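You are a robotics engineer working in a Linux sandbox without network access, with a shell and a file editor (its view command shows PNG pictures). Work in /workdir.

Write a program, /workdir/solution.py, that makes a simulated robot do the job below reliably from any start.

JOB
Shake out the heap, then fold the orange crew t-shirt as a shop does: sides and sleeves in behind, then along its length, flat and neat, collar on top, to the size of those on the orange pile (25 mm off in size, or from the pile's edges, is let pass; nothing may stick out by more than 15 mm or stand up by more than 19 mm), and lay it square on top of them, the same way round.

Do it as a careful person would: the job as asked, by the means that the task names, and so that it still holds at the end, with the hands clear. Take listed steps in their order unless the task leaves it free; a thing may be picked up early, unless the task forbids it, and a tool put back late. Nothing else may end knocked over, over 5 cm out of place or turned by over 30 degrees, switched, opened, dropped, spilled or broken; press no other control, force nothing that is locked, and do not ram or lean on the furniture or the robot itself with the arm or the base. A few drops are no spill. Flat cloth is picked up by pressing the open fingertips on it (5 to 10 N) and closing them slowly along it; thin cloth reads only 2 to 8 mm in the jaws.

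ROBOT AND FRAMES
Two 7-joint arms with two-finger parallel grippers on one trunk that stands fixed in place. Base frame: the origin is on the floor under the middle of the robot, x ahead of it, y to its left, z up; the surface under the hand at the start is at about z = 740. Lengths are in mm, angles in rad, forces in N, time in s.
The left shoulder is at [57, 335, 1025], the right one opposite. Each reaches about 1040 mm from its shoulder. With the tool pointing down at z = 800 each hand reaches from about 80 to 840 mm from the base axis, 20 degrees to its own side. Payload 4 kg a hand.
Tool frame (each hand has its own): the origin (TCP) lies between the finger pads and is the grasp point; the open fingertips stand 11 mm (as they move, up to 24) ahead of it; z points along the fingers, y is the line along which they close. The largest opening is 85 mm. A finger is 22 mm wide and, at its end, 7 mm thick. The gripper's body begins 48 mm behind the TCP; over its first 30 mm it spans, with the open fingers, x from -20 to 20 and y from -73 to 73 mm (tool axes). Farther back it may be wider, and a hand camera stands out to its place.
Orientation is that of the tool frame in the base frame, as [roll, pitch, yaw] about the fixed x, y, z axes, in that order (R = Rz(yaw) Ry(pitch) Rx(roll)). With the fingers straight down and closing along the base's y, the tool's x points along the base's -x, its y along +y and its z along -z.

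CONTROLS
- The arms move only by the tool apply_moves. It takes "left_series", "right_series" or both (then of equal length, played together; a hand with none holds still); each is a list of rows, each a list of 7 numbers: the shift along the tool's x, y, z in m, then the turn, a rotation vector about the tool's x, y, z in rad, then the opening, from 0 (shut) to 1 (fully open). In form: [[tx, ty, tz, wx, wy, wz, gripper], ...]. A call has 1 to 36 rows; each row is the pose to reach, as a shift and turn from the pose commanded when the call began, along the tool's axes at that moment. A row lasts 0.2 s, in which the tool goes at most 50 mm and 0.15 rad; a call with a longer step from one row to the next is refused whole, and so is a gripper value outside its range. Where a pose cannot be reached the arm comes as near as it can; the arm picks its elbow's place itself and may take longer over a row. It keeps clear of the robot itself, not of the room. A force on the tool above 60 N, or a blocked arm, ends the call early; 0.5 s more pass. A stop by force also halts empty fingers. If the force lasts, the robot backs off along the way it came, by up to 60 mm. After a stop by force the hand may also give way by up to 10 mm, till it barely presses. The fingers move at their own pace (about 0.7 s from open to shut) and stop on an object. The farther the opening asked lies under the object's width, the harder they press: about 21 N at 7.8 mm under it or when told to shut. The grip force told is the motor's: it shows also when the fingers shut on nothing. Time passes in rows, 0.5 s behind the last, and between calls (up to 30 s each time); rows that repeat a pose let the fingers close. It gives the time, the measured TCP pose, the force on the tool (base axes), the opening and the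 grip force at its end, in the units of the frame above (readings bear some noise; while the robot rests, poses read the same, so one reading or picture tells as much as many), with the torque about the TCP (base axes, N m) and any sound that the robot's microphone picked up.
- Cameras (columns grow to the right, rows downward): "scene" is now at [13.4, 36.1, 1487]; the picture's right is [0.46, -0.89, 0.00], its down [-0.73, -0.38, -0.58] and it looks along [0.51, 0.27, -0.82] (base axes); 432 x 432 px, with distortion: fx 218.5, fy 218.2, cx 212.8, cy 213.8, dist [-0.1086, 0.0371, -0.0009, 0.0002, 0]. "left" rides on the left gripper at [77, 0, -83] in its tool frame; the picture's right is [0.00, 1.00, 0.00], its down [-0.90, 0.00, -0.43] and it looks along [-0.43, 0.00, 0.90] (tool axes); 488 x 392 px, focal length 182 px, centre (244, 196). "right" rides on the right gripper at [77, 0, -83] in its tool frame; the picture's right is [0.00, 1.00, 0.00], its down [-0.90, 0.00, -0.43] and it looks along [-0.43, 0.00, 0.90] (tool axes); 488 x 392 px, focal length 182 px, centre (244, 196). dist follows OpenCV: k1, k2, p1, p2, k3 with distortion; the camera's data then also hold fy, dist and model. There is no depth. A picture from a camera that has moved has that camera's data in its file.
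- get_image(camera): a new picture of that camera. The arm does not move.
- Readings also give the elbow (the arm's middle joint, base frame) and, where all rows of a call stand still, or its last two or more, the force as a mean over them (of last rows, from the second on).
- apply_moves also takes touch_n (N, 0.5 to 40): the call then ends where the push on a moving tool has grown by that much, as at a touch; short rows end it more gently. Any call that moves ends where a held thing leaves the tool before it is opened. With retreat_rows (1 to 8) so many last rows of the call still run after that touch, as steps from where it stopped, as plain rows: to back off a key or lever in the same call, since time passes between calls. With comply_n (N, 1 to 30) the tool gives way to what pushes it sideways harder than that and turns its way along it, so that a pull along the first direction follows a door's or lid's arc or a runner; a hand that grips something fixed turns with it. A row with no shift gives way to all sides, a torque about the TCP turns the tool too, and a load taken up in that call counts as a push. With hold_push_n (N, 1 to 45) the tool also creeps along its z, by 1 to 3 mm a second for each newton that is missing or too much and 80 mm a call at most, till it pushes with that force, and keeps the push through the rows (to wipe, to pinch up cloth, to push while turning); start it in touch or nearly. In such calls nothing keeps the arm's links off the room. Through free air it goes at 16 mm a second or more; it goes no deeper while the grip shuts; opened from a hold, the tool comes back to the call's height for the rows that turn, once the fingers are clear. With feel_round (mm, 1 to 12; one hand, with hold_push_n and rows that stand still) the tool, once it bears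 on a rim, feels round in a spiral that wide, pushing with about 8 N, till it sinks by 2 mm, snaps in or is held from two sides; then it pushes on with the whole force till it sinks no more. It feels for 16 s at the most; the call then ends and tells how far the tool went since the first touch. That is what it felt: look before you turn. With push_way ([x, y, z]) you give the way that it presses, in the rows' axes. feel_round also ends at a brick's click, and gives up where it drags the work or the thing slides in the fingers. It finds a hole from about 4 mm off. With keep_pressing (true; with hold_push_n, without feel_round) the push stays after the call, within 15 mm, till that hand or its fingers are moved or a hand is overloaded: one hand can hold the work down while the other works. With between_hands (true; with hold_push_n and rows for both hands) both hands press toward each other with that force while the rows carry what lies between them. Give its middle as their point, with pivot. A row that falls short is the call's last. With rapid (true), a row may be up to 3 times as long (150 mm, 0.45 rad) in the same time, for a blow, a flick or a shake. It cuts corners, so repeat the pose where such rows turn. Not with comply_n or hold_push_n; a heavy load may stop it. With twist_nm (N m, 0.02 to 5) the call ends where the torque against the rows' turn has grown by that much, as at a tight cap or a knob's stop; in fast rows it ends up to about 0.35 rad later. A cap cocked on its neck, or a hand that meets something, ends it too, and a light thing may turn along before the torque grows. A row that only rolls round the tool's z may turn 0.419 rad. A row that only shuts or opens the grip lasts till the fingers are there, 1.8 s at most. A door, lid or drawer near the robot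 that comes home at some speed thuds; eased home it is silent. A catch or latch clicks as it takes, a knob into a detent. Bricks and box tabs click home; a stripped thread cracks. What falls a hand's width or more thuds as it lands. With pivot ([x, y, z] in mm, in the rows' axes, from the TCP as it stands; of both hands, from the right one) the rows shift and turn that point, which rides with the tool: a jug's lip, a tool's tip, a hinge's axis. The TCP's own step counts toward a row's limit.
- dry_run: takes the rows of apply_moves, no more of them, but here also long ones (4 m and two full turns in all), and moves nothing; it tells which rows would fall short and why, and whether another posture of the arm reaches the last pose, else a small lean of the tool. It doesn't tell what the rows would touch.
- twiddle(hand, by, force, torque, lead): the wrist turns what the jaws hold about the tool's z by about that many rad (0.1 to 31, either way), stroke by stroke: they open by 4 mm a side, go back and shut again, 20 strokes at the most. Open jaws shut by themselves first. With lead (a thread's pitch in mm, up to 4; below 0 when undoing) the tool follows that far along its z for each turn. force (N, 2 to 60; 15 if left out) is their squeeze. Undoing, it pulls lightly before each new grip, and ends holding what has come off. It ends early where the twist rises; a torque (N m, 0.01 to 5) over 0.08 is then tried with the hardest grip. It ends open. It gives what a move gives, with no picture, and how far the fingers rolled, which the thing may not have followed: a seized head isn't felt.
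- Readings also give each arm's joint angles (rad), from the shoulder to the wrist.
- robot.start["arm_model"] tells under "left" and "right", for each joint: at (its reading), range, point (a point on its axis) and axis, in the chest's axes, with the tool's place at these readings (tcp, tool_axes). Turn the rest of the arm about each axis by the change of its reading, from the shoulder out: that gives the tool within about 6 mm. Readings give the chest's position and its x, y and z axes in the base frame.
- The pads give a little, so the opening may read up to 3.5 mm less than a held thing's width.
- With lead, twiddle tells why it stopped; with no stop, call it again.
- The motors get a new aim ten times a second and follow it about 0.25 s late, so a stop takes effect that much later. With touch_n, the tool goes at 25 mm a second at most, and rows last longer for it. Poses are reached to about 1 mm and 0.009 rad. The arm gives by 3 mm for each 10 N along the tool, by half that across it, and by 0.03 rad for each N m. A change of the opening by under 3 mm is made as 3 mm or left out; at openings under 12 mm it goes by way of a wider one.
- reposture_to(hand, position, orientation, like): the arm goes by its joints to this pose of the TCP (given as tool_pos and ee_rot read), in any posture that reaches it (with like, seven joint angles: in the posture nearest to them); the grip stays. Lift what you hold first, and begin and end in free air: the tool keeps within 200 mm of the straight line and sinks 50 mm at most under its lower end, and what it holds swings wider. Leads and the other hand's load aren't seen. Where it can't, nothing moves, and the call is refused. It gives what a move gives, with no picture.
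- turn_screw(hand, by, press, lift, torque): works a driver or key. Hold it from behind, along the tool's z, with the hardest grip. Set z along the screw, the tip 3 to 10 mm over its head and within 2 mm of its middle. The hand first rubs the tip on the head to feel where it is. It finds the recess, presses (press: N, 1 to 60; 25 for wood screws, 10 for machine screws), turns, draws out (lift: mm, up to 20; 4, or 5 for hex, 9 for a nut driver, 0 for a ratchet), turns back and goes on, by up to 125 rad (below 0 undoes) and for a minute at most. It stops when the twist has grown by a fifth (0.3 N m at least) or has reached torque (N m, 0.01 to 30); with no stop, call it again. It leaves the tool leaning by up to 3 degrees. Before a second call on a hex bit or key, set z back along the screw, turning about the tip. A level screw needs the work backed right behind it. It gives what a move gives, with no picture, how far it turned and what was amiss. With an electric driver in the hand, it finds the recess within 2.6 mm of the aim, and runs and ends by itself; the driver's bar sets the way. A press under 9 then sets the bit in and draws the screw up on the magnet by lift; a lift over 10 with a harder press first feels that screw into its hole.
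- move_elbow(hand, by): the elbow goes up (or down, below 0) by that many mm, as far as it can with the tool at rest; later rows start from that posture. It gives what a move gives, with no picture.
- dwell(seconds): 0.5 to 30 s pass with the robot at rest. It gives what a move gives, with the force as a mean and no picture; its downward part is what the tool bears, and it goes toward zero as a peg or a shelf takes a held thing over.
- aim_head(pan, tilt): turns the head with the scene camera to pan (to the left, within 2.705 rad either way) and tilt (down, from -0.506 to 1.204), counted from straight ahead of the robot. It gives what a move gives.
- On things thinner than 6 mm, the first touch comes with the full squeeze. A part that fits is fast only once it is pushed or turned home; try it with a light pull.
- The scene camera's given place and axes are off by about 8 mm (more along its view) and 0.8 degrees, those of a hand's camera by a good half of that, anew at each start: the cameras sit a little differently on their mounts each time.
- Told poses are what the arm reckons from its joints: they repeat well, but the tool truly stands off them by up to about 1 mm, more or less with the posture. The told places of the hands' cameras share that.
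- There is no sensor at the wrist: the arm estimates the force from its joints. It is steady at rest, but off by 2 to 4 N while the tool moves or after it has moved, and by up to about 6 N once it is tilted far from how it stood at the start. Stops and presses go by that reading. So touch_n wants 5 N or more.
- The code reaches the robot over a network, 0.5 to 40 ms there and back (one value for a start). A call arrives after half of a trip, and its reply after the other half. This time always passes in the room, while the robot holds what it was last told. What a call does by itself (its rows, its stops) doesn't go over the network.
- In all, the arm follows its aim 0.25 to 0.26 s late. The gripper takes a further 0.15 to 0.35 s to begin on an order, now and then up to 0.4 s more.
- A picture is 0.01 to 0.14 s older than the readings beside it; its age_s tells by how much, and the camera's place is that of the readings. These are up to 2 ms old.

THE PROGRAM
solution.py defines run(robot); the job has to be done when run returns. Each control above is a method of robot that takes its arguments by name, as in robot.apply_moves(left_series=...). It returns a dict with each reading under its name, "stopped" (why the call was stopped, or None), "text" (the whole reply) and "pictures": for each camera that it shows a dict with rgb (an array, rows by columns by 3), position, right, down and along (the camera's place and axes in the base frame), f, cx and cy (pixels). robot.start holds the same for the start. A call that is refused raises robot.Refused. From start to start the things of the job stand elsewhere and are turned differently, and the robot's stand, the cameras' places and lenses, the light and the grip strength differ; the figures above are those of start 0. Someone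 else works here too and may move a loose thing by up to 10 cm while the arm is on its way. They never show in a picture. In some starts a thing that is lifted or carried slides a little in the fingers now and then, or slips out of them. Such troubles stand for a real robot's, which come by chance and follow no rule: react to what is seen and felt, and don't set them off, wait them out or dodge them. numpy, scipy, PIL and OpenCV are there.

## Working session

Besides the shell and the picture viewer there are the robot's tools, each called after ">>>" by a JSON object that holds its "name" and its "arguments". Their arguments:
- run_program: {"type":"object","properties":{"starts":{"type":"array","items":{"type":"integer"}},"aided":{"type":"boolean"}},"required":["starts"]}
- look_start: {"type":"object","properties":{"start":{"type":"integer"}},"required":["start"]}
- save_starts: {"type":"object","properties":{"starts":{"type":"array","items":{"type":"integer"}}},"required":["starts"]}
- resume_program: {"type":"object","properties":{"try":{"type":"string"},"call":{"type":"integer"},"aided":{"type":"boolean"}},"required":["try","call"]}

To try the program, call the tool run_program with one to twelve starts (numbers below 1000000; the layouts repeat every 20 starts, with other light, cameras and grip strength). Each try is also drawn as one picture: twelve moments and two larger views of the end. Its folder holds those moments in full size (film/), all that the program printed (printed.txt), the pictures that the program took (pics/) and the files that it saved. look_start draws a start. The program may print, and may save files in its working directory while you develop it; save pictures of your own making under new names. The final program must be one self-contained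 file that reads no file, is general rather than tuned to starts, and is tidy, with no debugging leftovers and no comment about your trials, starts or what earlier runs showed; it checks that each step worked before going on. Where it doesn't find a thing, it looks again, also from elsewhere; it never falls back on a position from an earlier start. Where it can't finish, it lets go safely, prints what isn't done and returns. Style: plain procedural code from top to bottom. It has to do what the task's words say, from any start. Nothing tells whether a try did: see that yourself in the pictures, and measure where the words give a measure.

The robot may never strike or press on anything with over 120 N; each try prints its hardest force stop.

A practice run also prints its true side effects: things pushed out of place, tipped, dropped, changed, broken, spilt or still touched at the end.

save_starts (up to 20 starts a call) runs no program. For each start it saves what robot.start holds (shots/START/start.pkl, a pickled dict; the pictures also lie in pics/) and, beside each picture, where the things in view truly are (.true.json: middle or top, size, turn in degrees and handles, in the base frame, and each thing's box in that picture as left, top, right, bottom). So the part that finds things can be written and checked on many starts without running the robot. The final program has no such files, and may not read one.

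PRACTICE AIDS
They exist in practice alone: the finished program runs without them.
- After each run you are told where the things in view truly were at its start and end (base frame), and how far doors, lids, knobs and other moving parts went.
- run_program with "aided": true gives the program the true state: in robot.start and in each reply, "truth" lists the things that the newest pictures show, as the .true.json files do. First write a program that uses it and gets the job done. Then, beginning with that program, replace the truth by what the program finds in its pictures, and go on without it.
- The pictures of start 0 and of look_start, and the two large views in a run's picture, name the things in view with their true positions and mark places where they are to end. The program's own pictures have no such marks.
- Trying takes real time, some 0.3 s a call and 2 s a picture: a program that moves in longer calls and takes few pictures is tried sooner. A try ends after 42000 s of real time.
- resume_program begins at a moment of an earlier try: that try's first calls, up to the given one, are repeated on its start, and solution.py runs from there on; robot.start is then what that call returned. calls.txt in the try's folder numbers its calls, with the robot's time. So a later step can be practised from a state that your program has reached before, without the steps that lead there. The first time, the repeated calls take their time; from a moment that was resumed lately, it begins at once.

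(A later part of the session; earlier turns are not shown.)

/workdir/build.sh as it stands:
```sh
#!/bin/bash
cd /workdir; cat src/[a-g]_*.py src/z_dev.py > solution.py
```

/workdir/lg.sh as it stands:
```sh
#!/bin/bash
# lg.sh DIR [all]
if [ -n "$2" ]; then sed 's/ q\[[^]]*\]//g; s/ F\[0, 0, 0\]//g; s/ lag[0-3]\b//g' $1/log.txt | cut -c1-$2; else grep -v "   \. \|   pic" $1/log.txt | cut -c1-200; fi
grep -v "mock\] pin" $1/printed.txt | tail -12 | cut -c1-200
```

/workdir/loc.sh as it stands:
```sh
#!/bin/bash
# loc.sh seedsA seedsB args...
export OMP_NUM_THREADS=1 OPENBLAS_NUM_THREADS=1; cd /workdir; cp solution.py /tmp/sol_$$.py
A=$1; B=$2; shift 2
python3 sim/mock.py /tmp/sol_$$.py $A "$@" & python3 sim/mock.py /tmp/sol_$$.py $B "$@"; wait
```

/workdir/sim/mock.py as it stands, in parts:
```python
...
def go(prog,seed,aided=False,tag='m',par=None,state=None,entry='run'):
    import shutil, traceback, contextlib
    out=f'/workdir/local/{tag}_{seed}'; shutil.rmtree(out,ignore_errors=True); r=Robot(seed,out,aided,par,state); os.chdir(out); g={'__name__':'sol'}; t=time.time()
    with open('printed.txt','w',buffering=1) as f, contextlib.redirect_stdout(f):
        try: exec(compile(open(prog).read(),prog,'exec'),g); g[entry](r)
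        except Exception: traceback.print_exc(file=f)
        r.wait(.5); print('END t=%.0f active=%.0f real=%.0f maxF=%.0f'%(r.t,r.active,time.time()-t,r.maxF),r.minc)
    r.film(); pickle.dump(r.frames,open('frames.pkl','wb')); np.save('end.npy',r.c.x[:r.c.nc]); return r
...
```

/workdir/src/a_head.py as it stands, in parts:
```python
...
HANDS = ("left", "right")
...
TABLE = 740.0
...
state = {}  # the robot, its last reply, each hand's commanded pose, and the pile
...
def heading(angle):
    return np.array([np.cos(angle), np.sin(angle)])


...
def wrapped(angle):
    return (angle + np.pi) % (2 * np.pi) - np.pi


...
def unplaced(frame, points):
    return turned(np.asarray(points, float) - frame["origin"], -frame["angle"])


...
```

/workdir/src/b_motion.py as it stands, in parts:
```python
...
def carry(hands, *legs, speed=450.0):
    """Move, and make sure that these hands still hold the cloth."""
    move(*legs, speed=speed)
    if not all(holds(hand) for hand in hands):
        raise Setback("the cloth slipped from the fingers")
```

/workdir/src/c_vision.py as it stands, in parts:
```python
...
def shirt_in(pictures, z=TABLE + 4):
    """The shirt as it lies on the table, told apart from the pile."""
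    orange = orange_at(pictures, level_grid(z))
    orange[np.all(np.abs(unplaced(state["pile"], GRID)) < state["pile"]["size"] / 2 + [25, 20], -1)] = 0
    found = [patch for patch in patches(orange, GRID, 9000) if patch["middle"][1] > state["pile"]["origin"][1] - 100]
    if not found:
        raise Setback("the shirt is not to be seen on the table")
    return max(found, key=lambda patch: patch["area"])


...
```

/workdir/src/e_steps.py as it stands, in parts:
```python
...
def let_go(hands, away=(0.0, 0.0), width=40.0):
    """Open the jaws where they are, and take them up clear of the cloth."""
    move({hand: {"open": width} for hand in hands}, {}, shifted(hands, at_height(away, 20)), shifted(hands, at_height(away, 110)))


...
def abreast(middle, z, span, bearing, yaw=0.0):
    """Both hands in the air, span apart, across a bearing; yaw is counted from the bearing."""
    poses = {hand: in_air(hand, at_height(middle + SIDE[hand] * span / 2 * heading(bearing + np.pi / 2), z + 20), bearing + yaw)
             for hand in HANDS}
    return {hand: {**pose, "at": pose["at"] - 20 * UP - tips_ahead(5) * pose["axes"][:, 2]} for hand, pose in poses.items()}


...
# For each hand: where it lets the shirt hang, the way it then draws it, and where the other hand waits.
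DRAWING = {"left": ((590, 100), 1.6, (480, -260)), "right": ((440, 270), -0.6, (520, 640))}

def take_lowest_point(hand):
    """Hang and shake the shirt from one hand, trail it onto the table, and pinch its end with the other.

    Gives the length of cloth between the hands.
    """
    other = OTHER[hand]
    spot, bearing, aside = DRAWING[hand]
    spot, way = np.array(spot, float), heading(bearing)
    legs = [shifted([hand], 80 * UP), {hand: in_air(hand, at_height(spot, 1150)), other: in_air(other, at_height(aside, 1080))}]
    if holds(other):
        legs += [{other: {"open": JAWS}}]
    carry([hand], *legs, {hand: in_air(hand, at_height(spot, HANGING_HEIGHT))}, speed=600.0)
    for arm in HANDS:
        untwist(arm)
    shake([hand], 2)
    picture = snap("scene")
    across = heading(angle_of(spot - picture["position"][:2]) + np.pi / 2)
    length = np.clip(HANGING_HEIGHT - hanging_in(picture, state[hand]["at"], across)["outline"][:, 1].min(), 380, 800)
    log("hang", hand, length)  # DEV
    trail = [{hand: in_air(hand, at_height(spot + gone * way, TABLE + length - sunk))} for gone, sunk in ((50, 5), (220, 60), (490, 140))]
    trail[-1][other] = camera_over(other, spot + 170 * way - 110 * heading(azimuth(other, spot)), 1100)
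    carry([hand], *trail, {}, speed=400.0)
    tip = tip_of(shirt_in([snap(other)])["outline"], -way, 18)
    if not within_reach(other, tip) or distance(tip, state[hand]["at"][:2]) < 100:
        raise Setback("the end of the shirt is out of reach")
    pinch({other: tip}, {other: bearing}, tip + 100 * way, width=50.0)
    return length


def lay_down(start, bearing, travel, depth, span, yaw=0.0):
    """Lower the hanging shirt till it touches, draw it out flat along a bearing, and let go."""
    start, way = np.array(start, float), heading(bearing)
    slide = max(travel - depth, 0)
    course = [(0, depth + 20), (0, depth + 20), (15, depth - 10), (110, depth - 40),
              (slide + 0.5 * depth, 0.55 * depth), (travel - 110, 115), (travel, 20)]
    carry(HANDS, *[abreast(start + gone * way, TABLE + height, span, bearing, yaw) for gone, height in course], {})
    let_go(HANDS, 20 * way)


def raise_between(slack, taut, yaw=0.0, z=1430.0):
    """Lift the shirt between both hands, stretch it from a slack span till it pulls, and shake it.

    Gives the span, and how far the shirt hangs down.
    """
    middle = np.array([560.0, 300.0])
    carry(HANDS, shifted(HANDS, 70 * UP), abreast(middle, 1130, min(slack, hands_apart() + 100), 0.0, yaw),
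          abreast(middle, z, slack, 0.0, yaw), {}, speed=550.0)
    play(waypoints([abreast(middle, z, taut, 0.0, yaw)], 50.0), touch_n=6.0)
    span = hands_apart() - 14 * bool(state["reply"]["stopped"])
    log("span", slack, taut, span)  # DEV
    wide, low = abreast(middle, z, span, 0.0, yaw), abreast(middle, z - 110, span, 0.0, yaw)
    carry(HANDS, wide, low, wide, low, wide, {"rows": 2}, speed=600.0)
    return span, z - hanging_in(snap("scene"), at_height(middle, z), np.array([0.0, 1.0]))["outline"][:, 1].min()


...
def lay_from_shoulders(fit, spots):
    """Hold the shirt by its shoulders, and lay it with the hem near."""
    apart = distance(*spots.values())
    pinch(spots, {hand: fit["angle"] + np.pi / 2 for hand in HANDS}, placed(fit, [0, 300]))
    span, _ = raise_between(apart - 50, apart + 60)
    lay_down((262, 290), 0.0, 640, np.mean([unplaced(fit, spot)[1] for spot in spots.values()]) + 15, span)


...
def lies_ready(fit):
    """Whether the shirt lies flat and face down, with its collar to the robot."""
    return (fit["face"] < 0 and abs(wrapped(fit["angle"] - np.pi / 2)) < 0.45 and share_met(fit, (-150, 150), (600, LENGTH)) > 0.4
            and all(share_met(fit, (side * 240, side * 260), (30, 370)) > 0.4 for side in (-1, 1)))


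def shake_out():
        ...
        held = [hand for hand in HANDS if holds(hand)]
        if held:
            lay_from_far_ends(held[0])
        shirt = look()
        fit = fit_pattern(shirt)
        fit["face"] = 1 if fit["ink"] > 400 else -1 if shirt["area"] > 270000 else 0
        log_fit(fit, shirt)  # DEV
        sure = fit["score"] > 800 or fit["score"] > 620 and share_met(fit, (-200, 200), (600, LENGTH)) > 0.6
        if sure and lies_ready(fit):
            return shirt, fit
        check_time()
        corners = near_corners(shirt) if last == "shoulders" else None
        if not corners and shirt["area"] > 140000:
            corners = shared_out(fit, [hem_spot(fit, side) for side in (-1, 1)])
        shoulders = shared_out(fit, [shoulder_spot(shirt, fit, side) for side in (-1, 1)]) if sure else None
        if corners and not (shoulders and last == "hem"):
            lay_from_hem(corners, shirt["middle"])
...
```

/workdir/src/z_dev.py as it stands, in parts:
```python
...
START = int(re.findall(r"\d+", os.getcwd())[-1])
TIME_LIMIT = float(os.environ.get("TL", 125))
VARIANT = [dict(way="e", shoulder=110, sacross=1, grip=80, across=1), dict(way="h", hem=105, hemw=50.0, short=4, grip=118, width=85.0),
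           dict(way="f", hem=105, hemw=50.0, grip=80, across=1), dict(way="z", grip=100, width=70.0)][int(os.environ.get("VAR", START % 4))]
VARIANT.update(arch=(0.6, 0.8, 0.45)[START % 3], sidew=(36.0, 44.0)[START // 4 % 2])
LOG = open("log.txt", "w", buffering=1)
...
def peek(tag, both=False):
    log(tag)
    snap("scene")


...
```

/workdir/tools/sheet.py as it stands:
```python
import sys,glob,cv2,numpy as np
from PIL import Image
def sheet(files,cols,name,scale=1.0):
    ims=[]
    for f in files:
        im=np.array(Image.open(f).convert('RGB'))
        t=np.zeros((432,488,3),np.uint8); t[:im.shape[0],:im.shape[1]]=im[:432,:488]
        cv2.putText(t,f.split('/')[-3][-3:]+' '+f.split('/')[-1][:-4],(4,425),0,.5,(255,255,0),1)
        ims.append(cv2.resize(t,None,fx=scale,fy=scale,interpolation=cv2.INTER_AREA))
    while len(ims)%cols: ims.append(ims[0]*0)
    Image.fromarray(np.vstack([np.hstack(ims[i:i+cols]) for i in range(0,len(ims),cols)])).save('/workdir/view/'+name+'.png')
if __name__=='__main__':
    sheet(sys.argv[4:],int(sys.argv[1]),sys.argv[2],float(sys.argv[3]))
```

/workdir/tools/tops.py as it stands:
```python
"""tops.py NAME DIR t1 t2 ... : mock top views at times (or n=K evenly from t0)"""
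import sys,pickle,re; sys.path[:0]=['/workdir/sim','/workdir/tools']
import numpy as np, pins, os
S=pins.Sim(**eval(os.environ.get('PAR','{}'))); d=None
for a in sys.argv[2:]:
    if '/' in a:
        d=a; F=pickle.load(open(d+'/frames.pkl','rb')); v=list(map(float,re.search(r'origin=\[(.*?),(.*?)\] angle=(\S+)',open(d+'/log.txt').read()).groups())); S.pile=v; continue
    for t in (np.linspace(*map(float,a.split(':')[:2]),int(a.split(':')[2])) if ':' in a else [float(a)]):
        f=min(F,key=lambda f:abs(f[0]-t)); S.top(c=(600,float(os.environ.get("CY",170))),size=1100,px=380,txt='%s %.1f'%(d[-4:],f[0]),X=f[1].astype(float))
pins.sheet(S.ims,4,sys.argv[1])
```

View /workdir/view/tr.png

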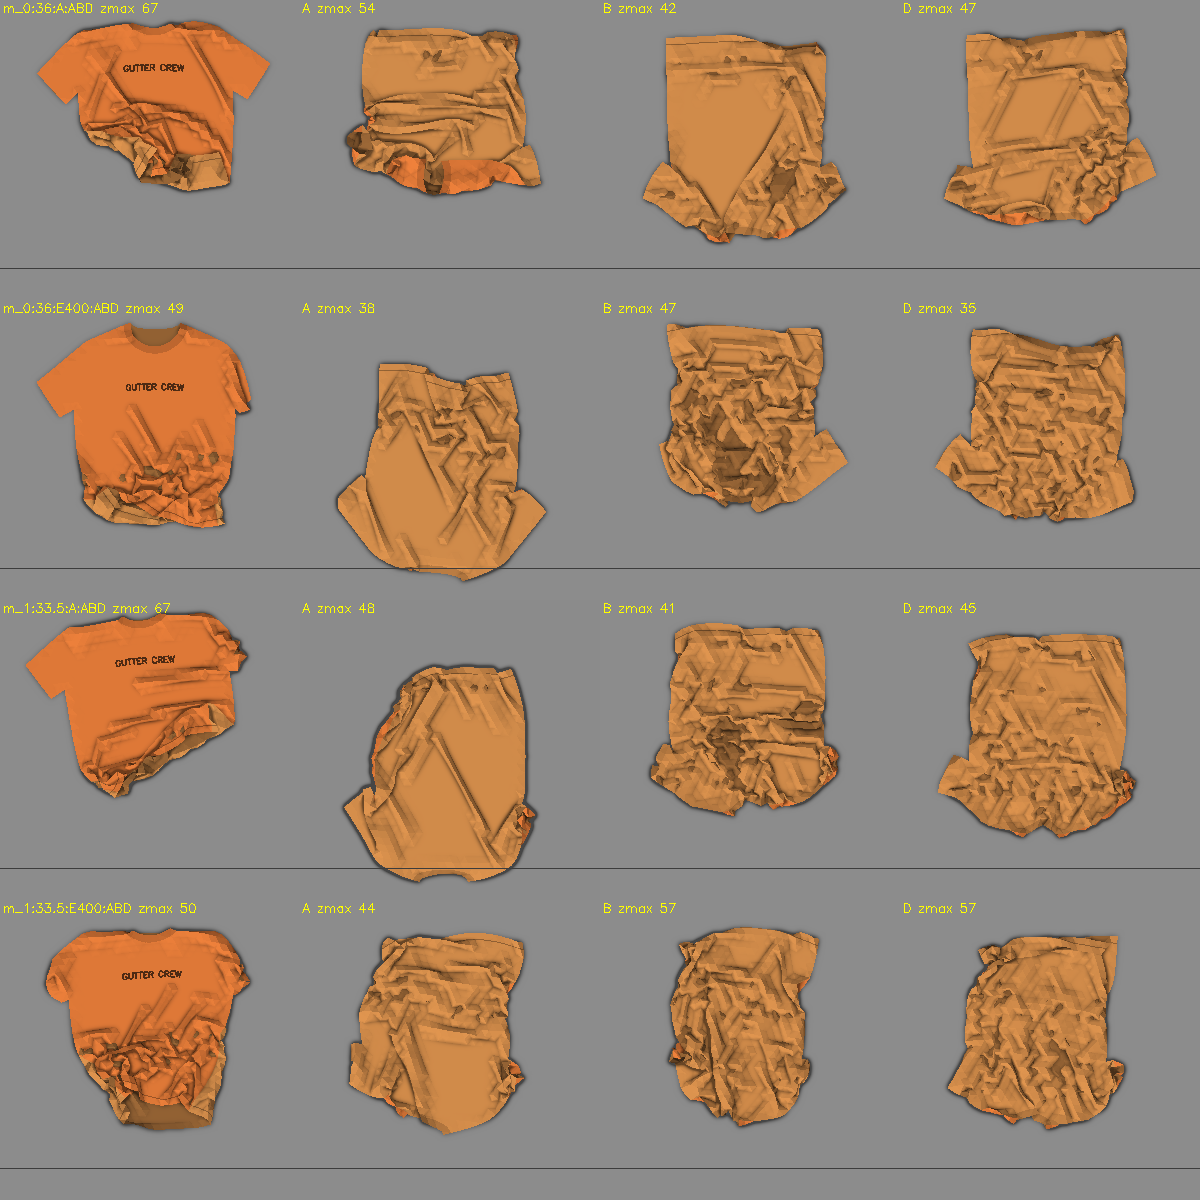

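```bash
cd /workdir; python3 - <<'EOF'
e=open('src/e_steps.py').read()
old=e[e.index('def lay_down('):e.index('def raise_between')]
new='''def lay_down(start, bearing, travel, depth, span, yaw=0.0, over=0.0):
    """Lower the hanging shirt till it touches, draw it out flat along a bearing, and let go."""
    start, way = np.array(start, float), heading(bearing)
    slide = max(travel - depth, 0)
    course = [(15, depth - 10), (110, depth - 40), (slide + 0.5 * depth, 0.55 * depth), (travel - 110, 115), (travel, 20)]
    if over:
        course = [(0, depth - over), (220, 0.62 * (depth - over)), (travel - 130, 90), (travel, 20)]
    carry(HANDS, {**abreast(start, TABLE + depth + 35, span, bearing, yaw), "rows": 7}, {"rows": 2})
    peek("lay")  # DEV
    carry(HANDS, *[abreast(start + gone * way, TABLE + height, span, bearing, yaw) for gone, height in course], {}, speed=380.0)
    peek("laid")  # DEV
    let_go(HANDS, 20 * way)


'''
e=e.replace(old,new)
e=e.replace('''    lay_down((262, 290), 0.0, 640, np.mean([unplaced(fit, spot)[1] for spot in spots.values()]) + 15, span)''',
'''    over = VARIANT["over"]
    lay_down((222 if over else 275, 290), 0.0, 690 if over else 640, np.mean([unplaced(fit, spot)[1] for spot in spots.values()]) + 15, span, over=over)''')
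e=e.replace('''        if sure and lies_ready(fit):''','''        if sure and lies_ready(fit) or last == "hem" and fit["face"] < 0 and abs(wrapped(fit["angle"] - np.pi / 2)) < 0.3 and state["reply"]["clock"] > 95:''')
open('src/e_steps.py','w').write(e)
z=open('src/z_dev.py').read()
z=z.replace('VARIANT.update(arch=(0.6, 0.8, 0.45)[START % 3],','VARIANT.update(over=(0, 0, 200)[START % 3], arch=(0.6, 0.8, 0.45)[START // 4 % 3],').replace('sidew=(36.0, 44.0)[START // 4 % 2]','sidew=(36.0, 44.0)[START // 2 % 2]').replace('"TL", 125','"TL", 112')
open('src/z_dev.py','w').write(z)
EOF
./build.sh; time TL=60 timeout 570 ./loc.sh 2 3 aided=1; ./lg.sh local/m_2; ./lg.sh local/m_3; python3 tools/looks.py lk 4 local/m_2 local/m_3
```

```text
5.8 pile {origin=[653,-303] angle=0.26 size=[364,282] top=779}
7.3 FIT {score=485 origin=[838,-131] angle=0.61 ink=693 face=1 area=75 neck=0.80 sh=[0.20,0.24] sl=[0.10,0.00] side=[0.00,0.00] hem=[0.00,0.00]}
8.6 pinch {left=[546,445]} 50
16.4 hang left 765
19.1 pinch {right=[609,385]} 50
26.4 span 650 715 670
28.9 depth 462
31.2 lay
34.3 laid
37.6 FIT {score=1378 origin=[1053,150] angle=0.96 ink=2700 face=1 area=222 neck=0.91 sh=[0.91,0.87] sl=[0.80,0.17] side=[0.71,0.00] hem=[0.14,0.00]}
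38.9 pinch {left=[452,150]} 50
46.7 hang left 633
49.8 pinch {right=[645,214]} 50
57.7 hang right 677
60.6 pinch {left=[692,311]} 50
68.7 hang left 625
71.8 pinch {right=[693,241]} 50
81.2 span 515 665 664
83.9 depth 478
86.2 lay
89.3 laid
92.6 FIT {score=1246 origin=[981,78] angle=0.77 ink=0.00 face=0 area=230 neck=0.86 sh=[0.93,0.92] sl=[0.87,0.32] side=[0.23,0.00] hem=[0.08,0.00]}
out of time
END t=93 active=77 real=121 maxF=23 {'arms': (134, 55.4), 'mast': (112, 19.0), 'table': (26, 21.2), 'wall': (171, 35.6), 'self': (173, 60.6)}
5.8 pile {origin=[612,-312] angle=0.00 size=[359,280] top=779}
7.3 FIT {score=588 origin=[142,634] angle=-2.33 ink=936 face=1 area=86 neck=0.75 sh=[0.01,0.94] sl=[0.00,0.11] side=[0.00,0.00] hem=[0.00,0.00]}
8.6 pinch {right=[652,237]} 50
15.8 hang right 757
18.5 SETBACK the shirt is not to be seen on the table
24.1 hang right 749
26.8 SETBACK the shirt is not to be seen on the table
32.9 FIT {score=493 origin=[731,769] angle=2.83 ink=621 face=1 area=77 neck=0.70 sh=[0.42,0.62] sl=[0.00,0.00] side=[0.00,0.00] hem=[0.00,0.00]}
34.0 pinch {right=[649,126]} 50
41.4 hang right 800
44.1 pinch {left=[674,39]} 50
52.0 span 650 715 714
54.7 depth 430
57.0 lay
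60.1 laid
63.4 FIT {score=998 origin=[1001,119] angle=0.86 ink=0.00 face=0 area=210 neck=0.88 sh=[0.90,0.98] sl=[0.18,0.29] side=[0.81,0.00] hem=[0.14,0.00]}
out of time
END t=64 active=55 real=94 maxF=20 {'arms': (158, 39.0), 'mast': (12, 12.4), 'table': (44, 60.6), 'wall': (177, 18.6), 'self': (173, 18.6)}
real	2m28.898s
user	4m26.689s
sys	0m0.452s
```

```bash
cd /workdir; sed -i 's/if patch\["middle"\]\[1\] > state\["pile"\]\["origin"\]\[1\] - 100\]/if patch["outline"][:, 1].max() > state["pile"]["origin"][1] + 100]/' src/c_vision.py; grep -n "origin\"\]\[1\] + 100" src/c_vision.py; ./build.sh; (VAR=0 TL=40 timeout 500 ./loc.sh 5 8 aided=1); ./lg.sh local/m_5; ./lg.sh local/m_8
```

```text
73:    found = [patch for patch in patches(orange, GRID, 9000) if patch["outline"][:, 1].max() > state["pile"]["origin"][1] + 100]
5.2 pile {origin=[623,-206] angle=-0.06 size=[365,282] top=779}
6.7 FIT {score=450 origin=[994,317] angle=1.75 ink=0.00 face=0 area=65 neck=0.89 sh=[0.18,0.63] sl=[0.00,0.00] side=[0.00,0.00] hem=[0.00,0.00]}
8.0 pinch {right=[379,378]} 50
15.4 hang right 717
18.3 SETBACK the shirt is not to be seen on the table
23.9 hang right 705
26.8 SETBACK the shirt is not to be seen on the table
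32.9 FIT {score=407 origin=[263,676] angle=-2.29 ink=0.00 face=0 area=76 neck=0.45 sh=[0.00,0.86] sl=[0.00,0.22] side=[0.00,0.00] hem=[0.00,0.00]}
34.2 pinch {left=[739,282]} 50
41.2 hang left 741
44.1 pinch {right=[511,475]} 50
50.5 span 631 715 617
52.4 depth 390
54.7 lay
57.6 laid
61.0 FIT {score=769 origin=[996,629] angle=2.37 ink=0.00 face=0 area=211 neck=0.33 sh=[0.36,0.81] sl=[0.15,0.64] side=[0.00,0.47] hem=[0.00,0.00]}
out of time
END t=61 active=53 real=86 maxF=29 {'arms': (130, 21.6), 'mast': (91, 8.0), 'table': (30, 45.8), 'wall': (177, 18.4), 'self': (173, 18.8)}
5.0 pile {origin=[650,-227] angle=0.15 size=[362,281] top=779}
6.5 FIT {score=428 origin=[701,-242] angle=0.49 ink=0.00 face=0 area=73 neck=0.68 sh=[0.76,0.45] sl=[0.00,0.01] side=[0.00,0.00] hem=[0.00,0.00]}
7.6 pinch {right=[278,233]} 50
15.0 hang right 721
17.9 pinch {left=[709,49]} 50
26.2 span 611 715 715
28.1 depth 334
30.4 lay
33.1 laid
36.2 FIT {score=521 origin=[1000,587] angle=2.11 ink=0.00 face=0 area=165 neck=0.39 sh=[0.97,0.00] sl=[0.43,0.00] side=[0.00,0.08] hem=[0.00,0.00]}
37.3 pinch {right=[512,160]} 50
44.1 hang right 629
47.2 pinch {left=[668,259]} 50
55.3 hang left 641
58.4 pinch {right=[691,315]} 50
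66.3 hang right 657
69.4 pinch {left=[606,162]} 50
76.1 span 547 697 557
78.0 depth 318
80.3 lay
83.0 laid
86.1 FIT {score=727 origin=[724,-1.01] angle=-0.11 ink=594 face=1 area=139 neck=0.20 sh=[0.87,0.00] sl=[0.68,0.00] side=[0.54,0.00] hem=[0.00,0.00]}
out of time
END t=87 active=78 real=130 maxF=19 {'arms': (114, 7.6), 'mast': (28, 11.4), 'table': (29, 60.2), 'wall': (177, 18.2), 'self': (173, 47.2)}
```

```bash
cd /workdir; ./lg.sh local/m_5 260 | sed -n 12,26p; ls local/m_5/pics | head -20; python3 tools/sheet.py 4 sh 1 $(ls local/m_5/pics/*.png | sed -n 7,10p)
```

```text
11.4   . press_and_shut<pinch 4 | r [388,360,790] w3.0 
13.7   . take_lowest_point<lay_from_far_ends 9 | l [520,640,1080] w85.0 | r [440,270,1540] w3.0 lag5 
15.4   . shake<take_lowest_point 6 | r [440,270,1545] w3.0 
15.4   pic scene {centre=[445,277,1240] top_z=1542 own_corners=[[463,322,1415],[402,344,1184],[501,345,1155],[408,173,921]] neck=[470,292,989]}
15.4 hang right 717
18.3   . take_lowest_point<lay_from_far_ends 12 | l [438,205,993] w85.0 | r [844,-6.50,1317] w3.0 
18.3   pic left {centre=[858,-5.00,1013] top_z=1314 own_corners=[[898,20,1186],[871,75,956],[945,17,923],[730,-23,741]] neck=[910,-8.00,764]}
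18.3 SETBACK the shirt is not to be seen on the table
19.7   . let_go<free_hands 4 | l [437,204,1099] w40.0 
22.2   . take_lowest_point<lay_from_far_ends 10 | l [520,640,1080] w40.0 | r [440,270,1540] w3.0 lag5 
23.9   . shake<take_lowest_point 6 | r [440,270,1545] w3.0 
23.9   pic scene {centre=[449,278,1239] top_z=1543 own_corners=[[465,324,1415],[416,342,1183],[492,345,1154],[423,170,921]] neck=[476,294,990]}
23.9 hang right 705
26.8   . take_lowest_point<lay_from_far_ends 12 | l [438,205,993] w85.0 | r [844,-6.50,1305] w3.0 
26.8   pic left {centre=[854,-3.00,1000] top_z=1302 own_corners=[[902,18,1173],[873,70,941],[958,-14,914],[715,-18,741]] neck=[895,-19,751]}
000_left.json
000_left.npy
000_left.png
000_right.json
000_right.npy
000_right.png
000_scene.json
000_scene.npy
000_scene.png
004_right.json
004_right.npy
004_right.png
006_left.json
006_left.npy
006_left.png
007_right.json
007_right.npy
007_right.png
013_scene.json
013_scene.npy
```

```bash
cd /workdir; ls runs/005_start100 runs/007_start108; for i in 100 101 102; do grep -v "   pic" runs/005_start$i/log.txt 2>/dev/null | cut -c1-170 | head -32; echo; done
```

```text
runs/005_start100:
calls.txt
film
film.png
pics
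printed.txt
solution.py

runs/007_start108:
calls.txt
film
film.png
pics
printed.txt
solution.py
```

```bash
cd /workdir; cut -c1-210 runs/005_start101/printed.txt | head -70; sed -n '/^def take_lowest/,/^def /p' runs/005_start101/solution.py
```

```text
start t=4.9 | l [480.0, 400.0, 1199.9] F[-0.3, 0.9, -2.4] w85.1 q[0.07, -0.06, 0.29, 1.52, -0.09, 1.24, 0.24] | r [480.3, -199.6, 1200.2] F[-1.3, -0.1, 0.2] w85.1 q[0.9, -0.01, 0.47, 1.48, 0.2, 1.26, -0.44]
   truth {'centre': [447.0, 253.0, 784.0], 'top_z': 884.0, 'own_corners': [[353.0, 245.0, 743.0], [457.0, 271.0, 742.0], [366.0, 128.0, 752.0], [378.0, 312.0, 741.0]], 'lies_open': 0.12, 'neck': [556.0, 221.0, 
pile [[472.0, -156.0], [525.0, -412.0], [845.0, -346.0], [792.0, -91.0]] heap [435.47926267 234.09677419]
heap t=8.9 | l [435.1, 234.2, 795.3] F[0.7, -0.1, 3.5] w12.1 q[0.33, 0.58, 0.12, 2.04, -0.14, 0.53, -0.11] | r [480.2, -199.8, 1200.3] F[-0.2, 0.7, 0.7] w85.1 q[0.9, -0.01, 0.47, 1.48, 0.2, 1.26, -0.44]
swing t=16.6 | l [539.7, 149.7, 1699.8] F[4.0, -0.2, -5.0] w11.2 q[0.44, -0.0, 0.1, 0.71, -0.03, 0.81, 0.02] | r [450.0, -299.9, 1100.5] F[-0.4, 1.0, 0.9] w85.1 q[0.63, 0.21, 0.71, 1.49, -0.13, 1.49, 0.17]
   truth {'centre': [587.0, 150.0, 1532.0], 'top_z': 1757.0, 'own_corners': [[570.0, 120.0, 1446.0], [624.0, 84.0, 1577.0], [674.0, 104.0, 1356.0], [515.0, 184.0, 1305.0]], 'lies_open': 0.08, 'neck': [610.0, 18
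hang left t=17.5 | l [539.8, 149.7, 1699.5] F[3.7, -0.3, -5.0] w11.2 q[0.44, -0.0, 0.1, 0.71, -0.03, 0.81, 0.02] | r [450.1, -299.8, 1100.3] F[-0.6, 1.2, 0.7] w85.1 q[0.63, 0.21, 0.71, 1.49, -0.13, 1.49, 0.17]
   truth {'centre': [586.0, 150.0, 1531.0], 'top_z': 1756.0, 'own_corners': [[568.0, 122.0, 1446.0], [623.0, 85.0, 1576.0], [672.0, 104.0, 1355.0], [515.0, 186.0, 1305.0]], 'lies_open': 0.08, 'neck': [609.0, 18
  length 412.0 [ 172. 1288.]
laid t=21.2 | l [539.0, 410.2, 942.2] F[1.7, 0.7, -2.0] w10.8 q[-0.06, 0.24, 0.14, 2.17, -0.4, 0.14, 0.41] | r [514.2, 9.0, 992.5] F[-0.5, 1.6, 0.8] w85.1 q[0.93, 0.39, 0.4, 1.68, -0.28, 0.67, 0.25]
   truth {'centre': [556.0, 331.0, 804.0], 'top_z': 980.0, 'own_corners': [[462.0, 273.0, 753.0], [549.0, 336.0, 795.0], [649.0, 242.0, 741.0], [490.0, 242.0, 741.0]], 'lies_open': 0.16, 'neck': [569.0, 175.0, 
  tip [612.98859383 147.90785807]
  low t=23.8 | l [539.2, 409.8, 942.1] F[0.7, 0.5, -1.0] w10.8 q[-0.05, 0.24, 0.14, 2.17, -0.4, 0.14, 0.4] | r [613.0, 144.1, 765.8] F[0.7, 0.1, -0.7] w60.1 q[0.68, 1.26, 0.05, 0.56, -0.15, 1.25, 0.95]
  pinched t=32.1 | l [539.0, 409.9, 942.3] F[1.0, 0.7, -0.9] w10.8 q[-0.06, 0.24, 0.14, 2.17, -0.4, 0.14, 0.4] | r [613.0, 148.5, 765.2] F[-1.8, 0.1, 7.3] w6.4 q[0.68, 1.26, 0.05, 0.56, -0.15, 1.24, 0.95]
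swing t=40.9 | l [459.5, 659.8, 1170.1] F[-0.2, 0.4, -1.0] w85.1 q[-0.38, 0.37, 0.53, 1.05, -0.22, 1.56, 0.17] | r [546.3, 225.8, 1692.8] F[1.8, 4.1, -0.4] w4.8 q[0.81, 0.46, -0.09, 0.65, -0.23, -0.07, 0.29]
   truth {'centre': [557.0, 261.0, 1432.0], 'top_z': 1739.0, 'own_corners': [[571.0, 237.0, 1141.0], [659.0, 255.0, 1055.0], [565.0, 207.0, 1343.0], [554.0, 200.0, 1526.0]], 'lies_open': 0.07, 'neck': [570.0, 2
hang right t=42.5 | l [459.5, 659.8, 1170.0] F[0.1, 0.6, -1.2] w85.1 q[-0.38, 0.37, 0.53, 1.05, -0.22, 1.56, 0.17] | r [545.2, 227.1, 1692.7] F[1.3, 2.6, -0.8] w4.8 q[0.82, 0.47, -0.08, 0.65, -0.24, -0.07, 0.29
   truth {'centre': [555.0, 262.0, 1433.0], 'top_z': 1739.0, 'own_corners': [[563.0, 241.0, 1142.0], [655.0, 257.0, 1056.0], [561.0, 208.0, 1344.0], [554.0, 205.0, 1526.0]], 'lies_open': 0.07, 'neck': [569.0, 2
  length 584.0 [ 272. 1116.]
laid t=46.4 | l [453.1, 327.6, 991.4] F[0.0, 0.7, -0.1] w85.1 q[0.12, -0.01, 0.12, 2.17, -0.02, 0.53, 0.04] | r [655.1, -9.4, 1112.1] F[0.5, 0.8, -0.3] w4.4 q[0.69, 0.47, 0.34, 1.22, -0.24, 0.88, 0.16]
   truth {'centre': [648.0, 107.0, 859.0], 'top_z': 1127.0, 'own_corners': [[561.0, 241.0, 742.0], [647.0, 248.0, 741.0], [678.0, 52.0, 741.0], [680.0, -21.0, 892.0]], 'lies_open': 0.16, 'neck': [698.0, 4.0, 10
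  tip [534.93629646 338.8331132 ]
  low t=48.8 | l [534.3, 338.4, 765.6] F[1.4, -0.7, -0.8] w60.1 q[-0.15, 0.78, -0.2, 1.75, 0.24, 0.64, 0.92] | r [655.1, -9.4, 1111.9] F[0.1, 0.8, -0.2] w4.4 q[0.69, 0.47, 0.34, 1.22, -0.24, 0.88, 0.16]
  pinched t=51.7 | l [538.3, 338.9, 765.3] F[3.2, 1.1, 7.8] w7.7 q[-0.15, 0.78, -0.2, 1.75, 0.24, 0.63, 0.92] | r [654.9, -9.4, 1112.0] F[0.2, 1.0, -0.2] w4.4 q[0.69, 0.47, 0.34, 1.22, -0.24, 0.88, 0.16]
swing t=61.4 | l [549.4, 149.1, 1693.6] F[3.0, -0.9, -4.9] w6.8 q[0.44, 0.01, 0.11, 0.7, -0.05, 0.83, 0.03] | r [457.7, -286.2, 1168.3] F[-0.4, 0.2, -0.4] w85.1 q[0.55, 0.06, 0.49, 1.44, -0.04, 1.46, 0.04]
   truth {'centre': [590.0, 136.0, 1370.0], 'top_z': 1727.0, 'own_corners': [[525.0, 129.0, 1551.0], [560.0, 170.0, 1552.0], [559.0, 81.0, 1124.0], [643.0, 72.0, 1143.0]], 'lies_open': 0.07, 'neck': [621.0, 232
hang left t=62.3 | l [549.4, 148.9, 1694.3] F[2.2, -0.4, -5.2] w6.8 q[0.44, 0.01, 0.11, 0.7, -0.05, 0.83, 0.03] | r [457.8, -286.2, 1168.2] F[-0.6, 0.4, -0.6] w85.1 q[0.55, 0.06, 0.49, 1.44, -0.04, 1.46, 0.04]
   truth {'centre': [590.0, 136.0, 1371.0], 'top_z': 1728.0, 'own_corners': [[524.0, 128.0, 1552.0], [558.0, 169.0, 1553.0], [561.0, 84.0, 1125.0], [647.0, 74.0, 1145.0]], 'lies_open': 0.07, 'neck': [619.0, 232
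  length 592.0 [ 156. 1108.]
laid t=66.0 | l [544.4, 408.6, 1120.0] F[-0.2, 0.9, -1.7] w6.4 q[0.12, 0.01, 0.3, 1.78, -0.04, 0.74, 0.05] | r [512.0, 12.5, 990.9] F[-0.6, -1.3, -0.9] w85.1 q[0.81, 0.38, 0.23, 1.68, -0.16, 0.65, 0.14]
   truth {'centre': [577.0, 284.0, 845.0], 'top_z': 1126.0, 'own_corners': [[536.0, 338.0, 947.0], [526.0, 392.0, 946.0], [560.0, 84.0, 741.0], [671.0, 117.0, 743.0]], 'lies_open': 0.18, 'neck': [586.0, 222.0, 
  tip [552.44061096 102.03612442]
  low t=68.7 | l [544.5, 408.6, 1120.1] F[1.2, 1.9, -1.0] w6.4 q[0.12, 0.01, 0.3, 1.78, -0.04, 0.74, 0.05] | r [550.3, 104.6, 764.0] F[-0.8, -0.3, 0.4] w59.6 q[0.69, 1.1, -0.08, 0.93, 0.08, 1.11, 0.81]
  pinched t=72.8 | l [544.3, 408.6, 1120.2] F[1.3, 1.8, -0.9] w6.4 q[0.12, 0.01, 0.3, 1.78, -0.04, 0.74, 0.05] | r [553.4, 106.2, 766.5] F[-1.0, -0.4, 6.6] w4.4 q[0.69, 1.1, -0.08, 0.93, 0.08, 1.1, 0.81]
diagonal t=78.6 | l [562.3, 410.5, 1447.9] F[0.3, -0.4, -2.8] w6.8 q[-0.08, 0.13, 0.47, 0.73, -0.56, 1.54, 0.48] | r [561.4, -106.9, 1445.3] F[0.6, 0.7, 0.0] w4.0 q[0.64, 0.17, 0.22, 0.7, 0.05, 1.4, -0.09]
   truth {'centre': [594.0, 134.0, 1299.0], 'top_z': 1468.0, 'own_corners': [[583.0, 225.0, 1422.0], [560.0, 265.0, 1355.0], [559.0, -111.0, 1409.0], [591.0, 95.0, 950.0]], 'lies_open': 0.14, 'neck': [559.0, -9
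  apex [104. 984.] hem hand right
diagonal laid t=86.8 | l [742.5, 598.8, 869.4] F[0.9, -0.3, -2.0] w6.4 q[-0.36, 0.9, 0.28, 1.18, -0.74, 0.77, 1.04] | r [406.1, 270.5, 1090.5] F[-1.0, 0.3, 0.0] w84.7 q[0.98, 0.62, -0.15, 0.95, 0.12, 1.13, -0.0
   truth {'centre': [648.0, 368.0, 761.0], 'top_z': 875.0, 'own_corners': [[797.0, 450.0, 742.0], [684.0, 474.0, 776.0], [735.0, 120.0, 748.0], [438.0, 320.0, 741.0]], 'lies_open': 0.45, 'neck': [605.0, 136.0, 
  tip [397. 288.]
  low t=89.8 | l [742.4, 598.8, 869.1] F[1.4, 0.3, -1.4] w6.4 q[-0.36, 0.9, 0.28, 1.18, -0.74, 0.77, 1.04] | r [397.0, 288.3, 765.1] F[0.9, -0.8, 0.5] w60.5 q[1.19, 1.27, 0.49, 0.59, -0.48, 1.35, -0.92]
  pinched t=97.9 | l [742.3, 598.8, 869.2] F[0.8, 0.1, -1.4] w6.4 q[-0.36, 0.9, 0.28, 1.18, -0.74, 0.77, 1.04] | r [397.9, 291.2, 767.7] F[0.2, 0.3, 6.9] w5.9 q[1.19, 1.27, 0.49, 0.58, -0.48, 1.35, -0.92]
sleeves slack t=104.0 | l [562.6, 525.6, 1478.4] F[1.2, -3.3, -1.1] w7.3 q[-0.42, 0.19, 0.55, 0.72, -0.93, 1.51, 0.7] | r [559.3, -66.0, 1477.0] F[-0.3, 4.8, -1.9] w5.3 q[1.09, 0.17, 0.73, 0.73, -0.04, 1.27, -0
   truth {'centre': [612.0, 222.0, 1351.0], 'top_z': 1495.0, 'own_corners': [[688.0, 394.0, 1375.0], [627.0, 359.0, 1413.0], [635.0, 224.0, 1007.0], [599.0, -41.0, 1469.0]], 'lies_open': 0.14, 'neck': [622.0, -
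stopped: stopped in row 3 (left hand): the force on the tool changed by as much as was asked; the commanded pose now lies on the row's line, as far along as the tool got
sleeves taut t=105.6 | l [562.6, 534.5, 1480.9] F[1.4, -4.7, -1.9] w7.3 q[-0.46, 0.2, 0.54, 0.73, -0.98, 1.5, 0.73] | r [558.5, -76.9, 1478.2] F[-0.2, 4.3, -0.4] w5.3 q[1.07, 0.16, 0.73, 0.73, -0.05, 1.29, -0.0
   truth {'centre': [614.0, 221.0, 1362.0], 'top_z': 1499.0, 'own_corners': [[693.0, 396.0, 1395.0], [632.0, 361.0, 1433.0], [655.0, 229.0, 1025.0], [597.0, -52.0, 1470.0]], 'lies_open': 0.15, 'neck': [612.0, -
sleeves t=109.7 | l [560.6, 524.8, 1476.5] F[1.0, -1.5, -3.3] w7.3 q[-0.4, 0.2, 0.53, 0.68, -0.86, 1.53, 0.65] | r [561.7, -62.0, 1477.2] F[0.9, 4.6, -0.4] w4.8 q[1.08, 0.2, 0.76, 0.7, -0.09, 1.3, -0.09]
   truth {'centre': [614.0, 220.0, 1346.0], 'top_z': 1493.0, 'own_corners': [[690.0, 399.0, 1372.0], [625.0, 362.0, 1405.0], [644.0, 223.0, 998.0], [598.0, -39.0, 1467.0]], 'lies_open': 0.14, 'neck': [618.0, -3
laid from sleeves t=118.5 | l [528.7, 413.6, 1242.7] F[0.4, 0.6, 0.1] w85.1 q[0.3, 0.08, 0.55, 1.25, -0.08, 1.37, 0.07] | r [453.9, -22.1, 1141.2] F[-1.4, 1.4, -0.9] w85.1 q[1.15, 0.13, 0.57, 1.53, -0.12, 1.06,
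   truth {'centre': [778.0, 294.0, 751.0], 'top_z': 791.0, 'own_corners': [[819.0, 466.0, 741.0], [858.0, 415.0, 741.0], [508.0, 315.0, 741.0], [871.0, 42.0, 756.0]], 'lies_open': 0.5, 'neck': [693.0, 53.0, 742
```

View /workdir/runs/005_start101/film.png

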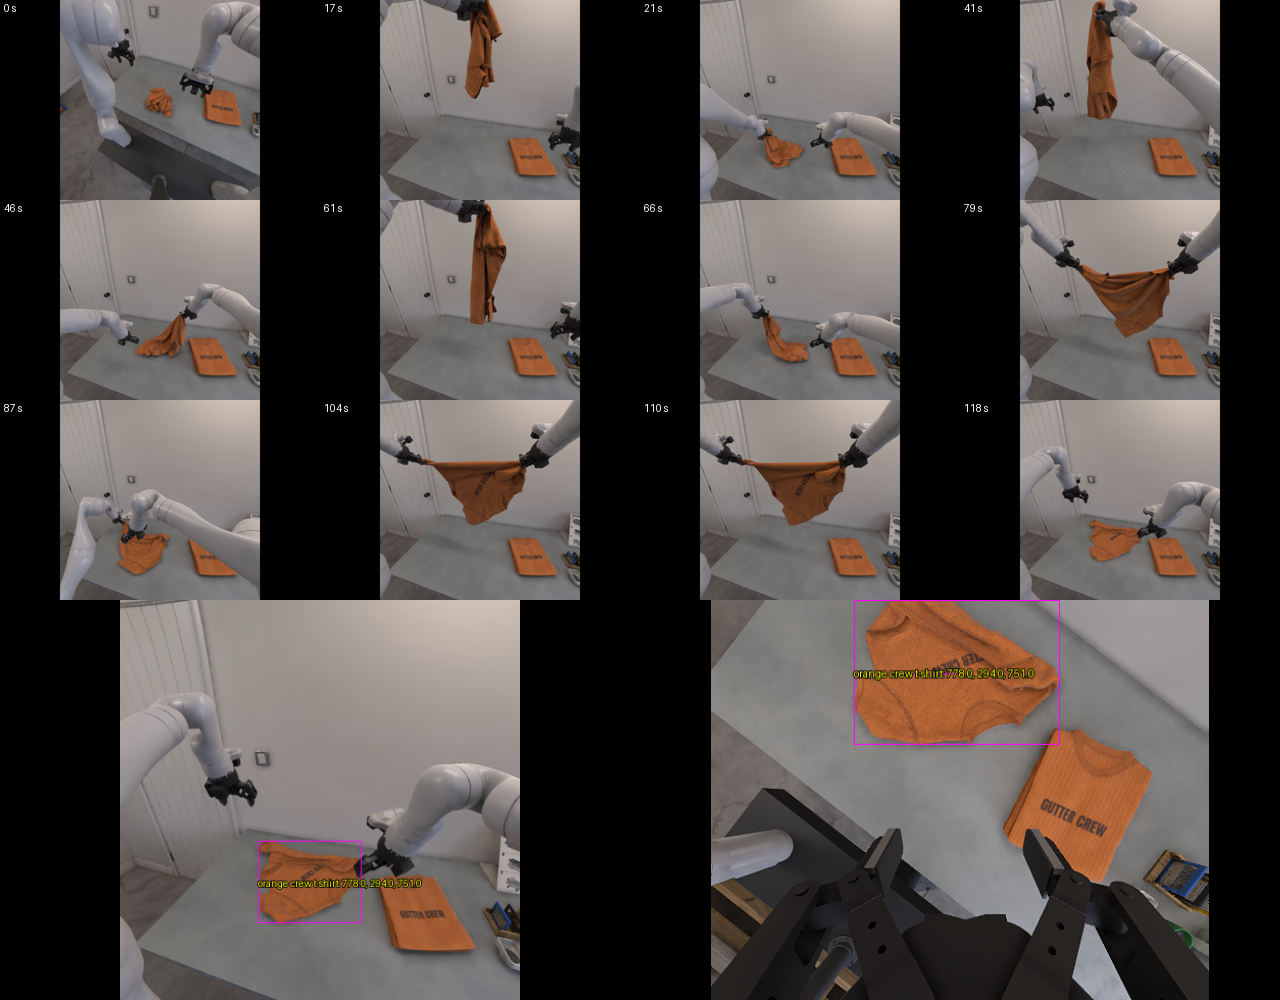

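```bash
cd /workdir; sed -i 's/"right": ((440, 270), -0.6, (520, 640))/"right": ((450, 255), -0.42, (520, 640))/; s/((50, 5), (220, 60), (490, 140))/((50, 5), (200, 70), (420, 165))/' src/e_steps.py; sed -i 's/patches(orange, GRID, 9000) if patch\["outline"\]/patches(orange, GRID, 4000) if patch["outline"]/' src/c_vision.py; ./build.sh; (VAR=0 TL=40 timeout 500 ./loc.sh 5 3 aided=1); ./lg.sh local/m_5; ./lg.sh local/m_3
```

```text
5.2 pile {origin=[623,-206] angle=-0.06 size=[365,282] top=779}
6.7 FIT {score=450 origin=[994,317] angle=1.75 ink=0.00 face=0 area=65 neck=0.89 sh=[0.18,0.63] sl=[0.00,0.00] side=[0.00,0.00] hem=[0.00,0.00]}
8.0 pinch {right=[379,378]} 50
15.4 hang right 800
18.1 SETBACK the end of the shirt is out of reach
23.7 hang right 785
26.4 SETBACK the end of the shirt is out of reach
32.3 FIT {score=485 origin=[317,746] angle=-2.68 ink=0.00 face=0 area=84 neck=0.78 sh=[0.75,0.19] sl=[0.13,0.00] side=[0.00,0.00] hem=[0.00,0.00]}
33.6 pinch {left=[772,338]} 50
40.6 hang left 781
43.3 pinch {right=[514,430]} 50
49.9 span 650 715 636
52.0 depth 362
54.3 lay
57.0 laid
60.2 FIT {score=849 origin=[986,683] angle=2.41 ink=0.00 face=0 area=195 neck=0.26 sh=[0.79,0.85] sl=[0.12,0.75] side=[0.00,0.50] hem=[0.00,0.00]}
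out of time
END t=61 active=52 real=96 maxF=24 {'arms': (134, 8.0), 'mast': (91, 8.0), 'table': (30, 45.2), 'wall': (189, 26.6), 'self': (180, 18.0)}
5.8 pile {origin=[612,-312] angle=0.00 size=[359,280] top=779}
7.3 FIT {score=588 origin=[142,634] angle=-2.33 ink=936 face=1 area=86 neck=0.75 sh=[0.01,0.94] sl=[0.00,0.11] side=[0.00,0.00] hem=[0.00,0.00]}
8.6 pinch {right=[652,237]} 50
15.8 hang right 793
18.5 SETBACK the end of the shirt is out of reach
24.1 hang right 733
27.0 pinch {left=[675,204]} 50
34.0 span 623 715 640
36.1 depth 410
38.4 lay
41.3 laid
44.7 FIT {score=633 origin=[1076,490] angle=1.98 ink=0.00 face=0 area=161 neck=0.58 sh=[0.83,0.00] sl=[0.35,0.06] side=[0.00,0.53] hem=[0.00,0.00]}
out of time
END t=45 active=33 real=57 maxF=24 {'arms': (159, 28.0), 'mast': (15, 12.4), 'table': (46, 10.2), 'wall': (189, 30.4), 'self': (181, 27.0)}
```

```bash
cd /workdir; ./lg.sh local/m_5 260 | sed -n 13,19p; python3 tools/sheet.py 4 sh 1 local/m_5/pics/01[3-5]*.png local/m_3/pics/01[3-7]*.png; python3 tools/tops.py tp local/m_5 15.5 16.5 17.5 18
```

```text
13.7   . take_lowest_point<lay_from_far_ends 9 | l [520,640,1080] w85.0 | r [450,255,1540] w3.0 lag5 
15.4   . shake<take_lowest_point 6 | r [450,255,1545] w3.0 
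15.4   pic scene {centre=[453,260,1226] top_z=1554 own_corners=[[430,291,1419],[408,264,1138],[514,322,1140],[350,207,914]] neck=[520,291,992]}
15.4 hang right 800
18.1   . take_lowest_point<lay_from_far_ends 11 | l [462,219,993] w85.0 | r [833,84,1375] w3.0 
18.1   pic left {centre=[855,81,1057] top_z=1384 own_corners=[[834,121,1248],[827,107,967],[943,102,974],[757,84,741]] neck=[941,65,827]}
18.1 SETBACK the end of the shirt is out of reach
```

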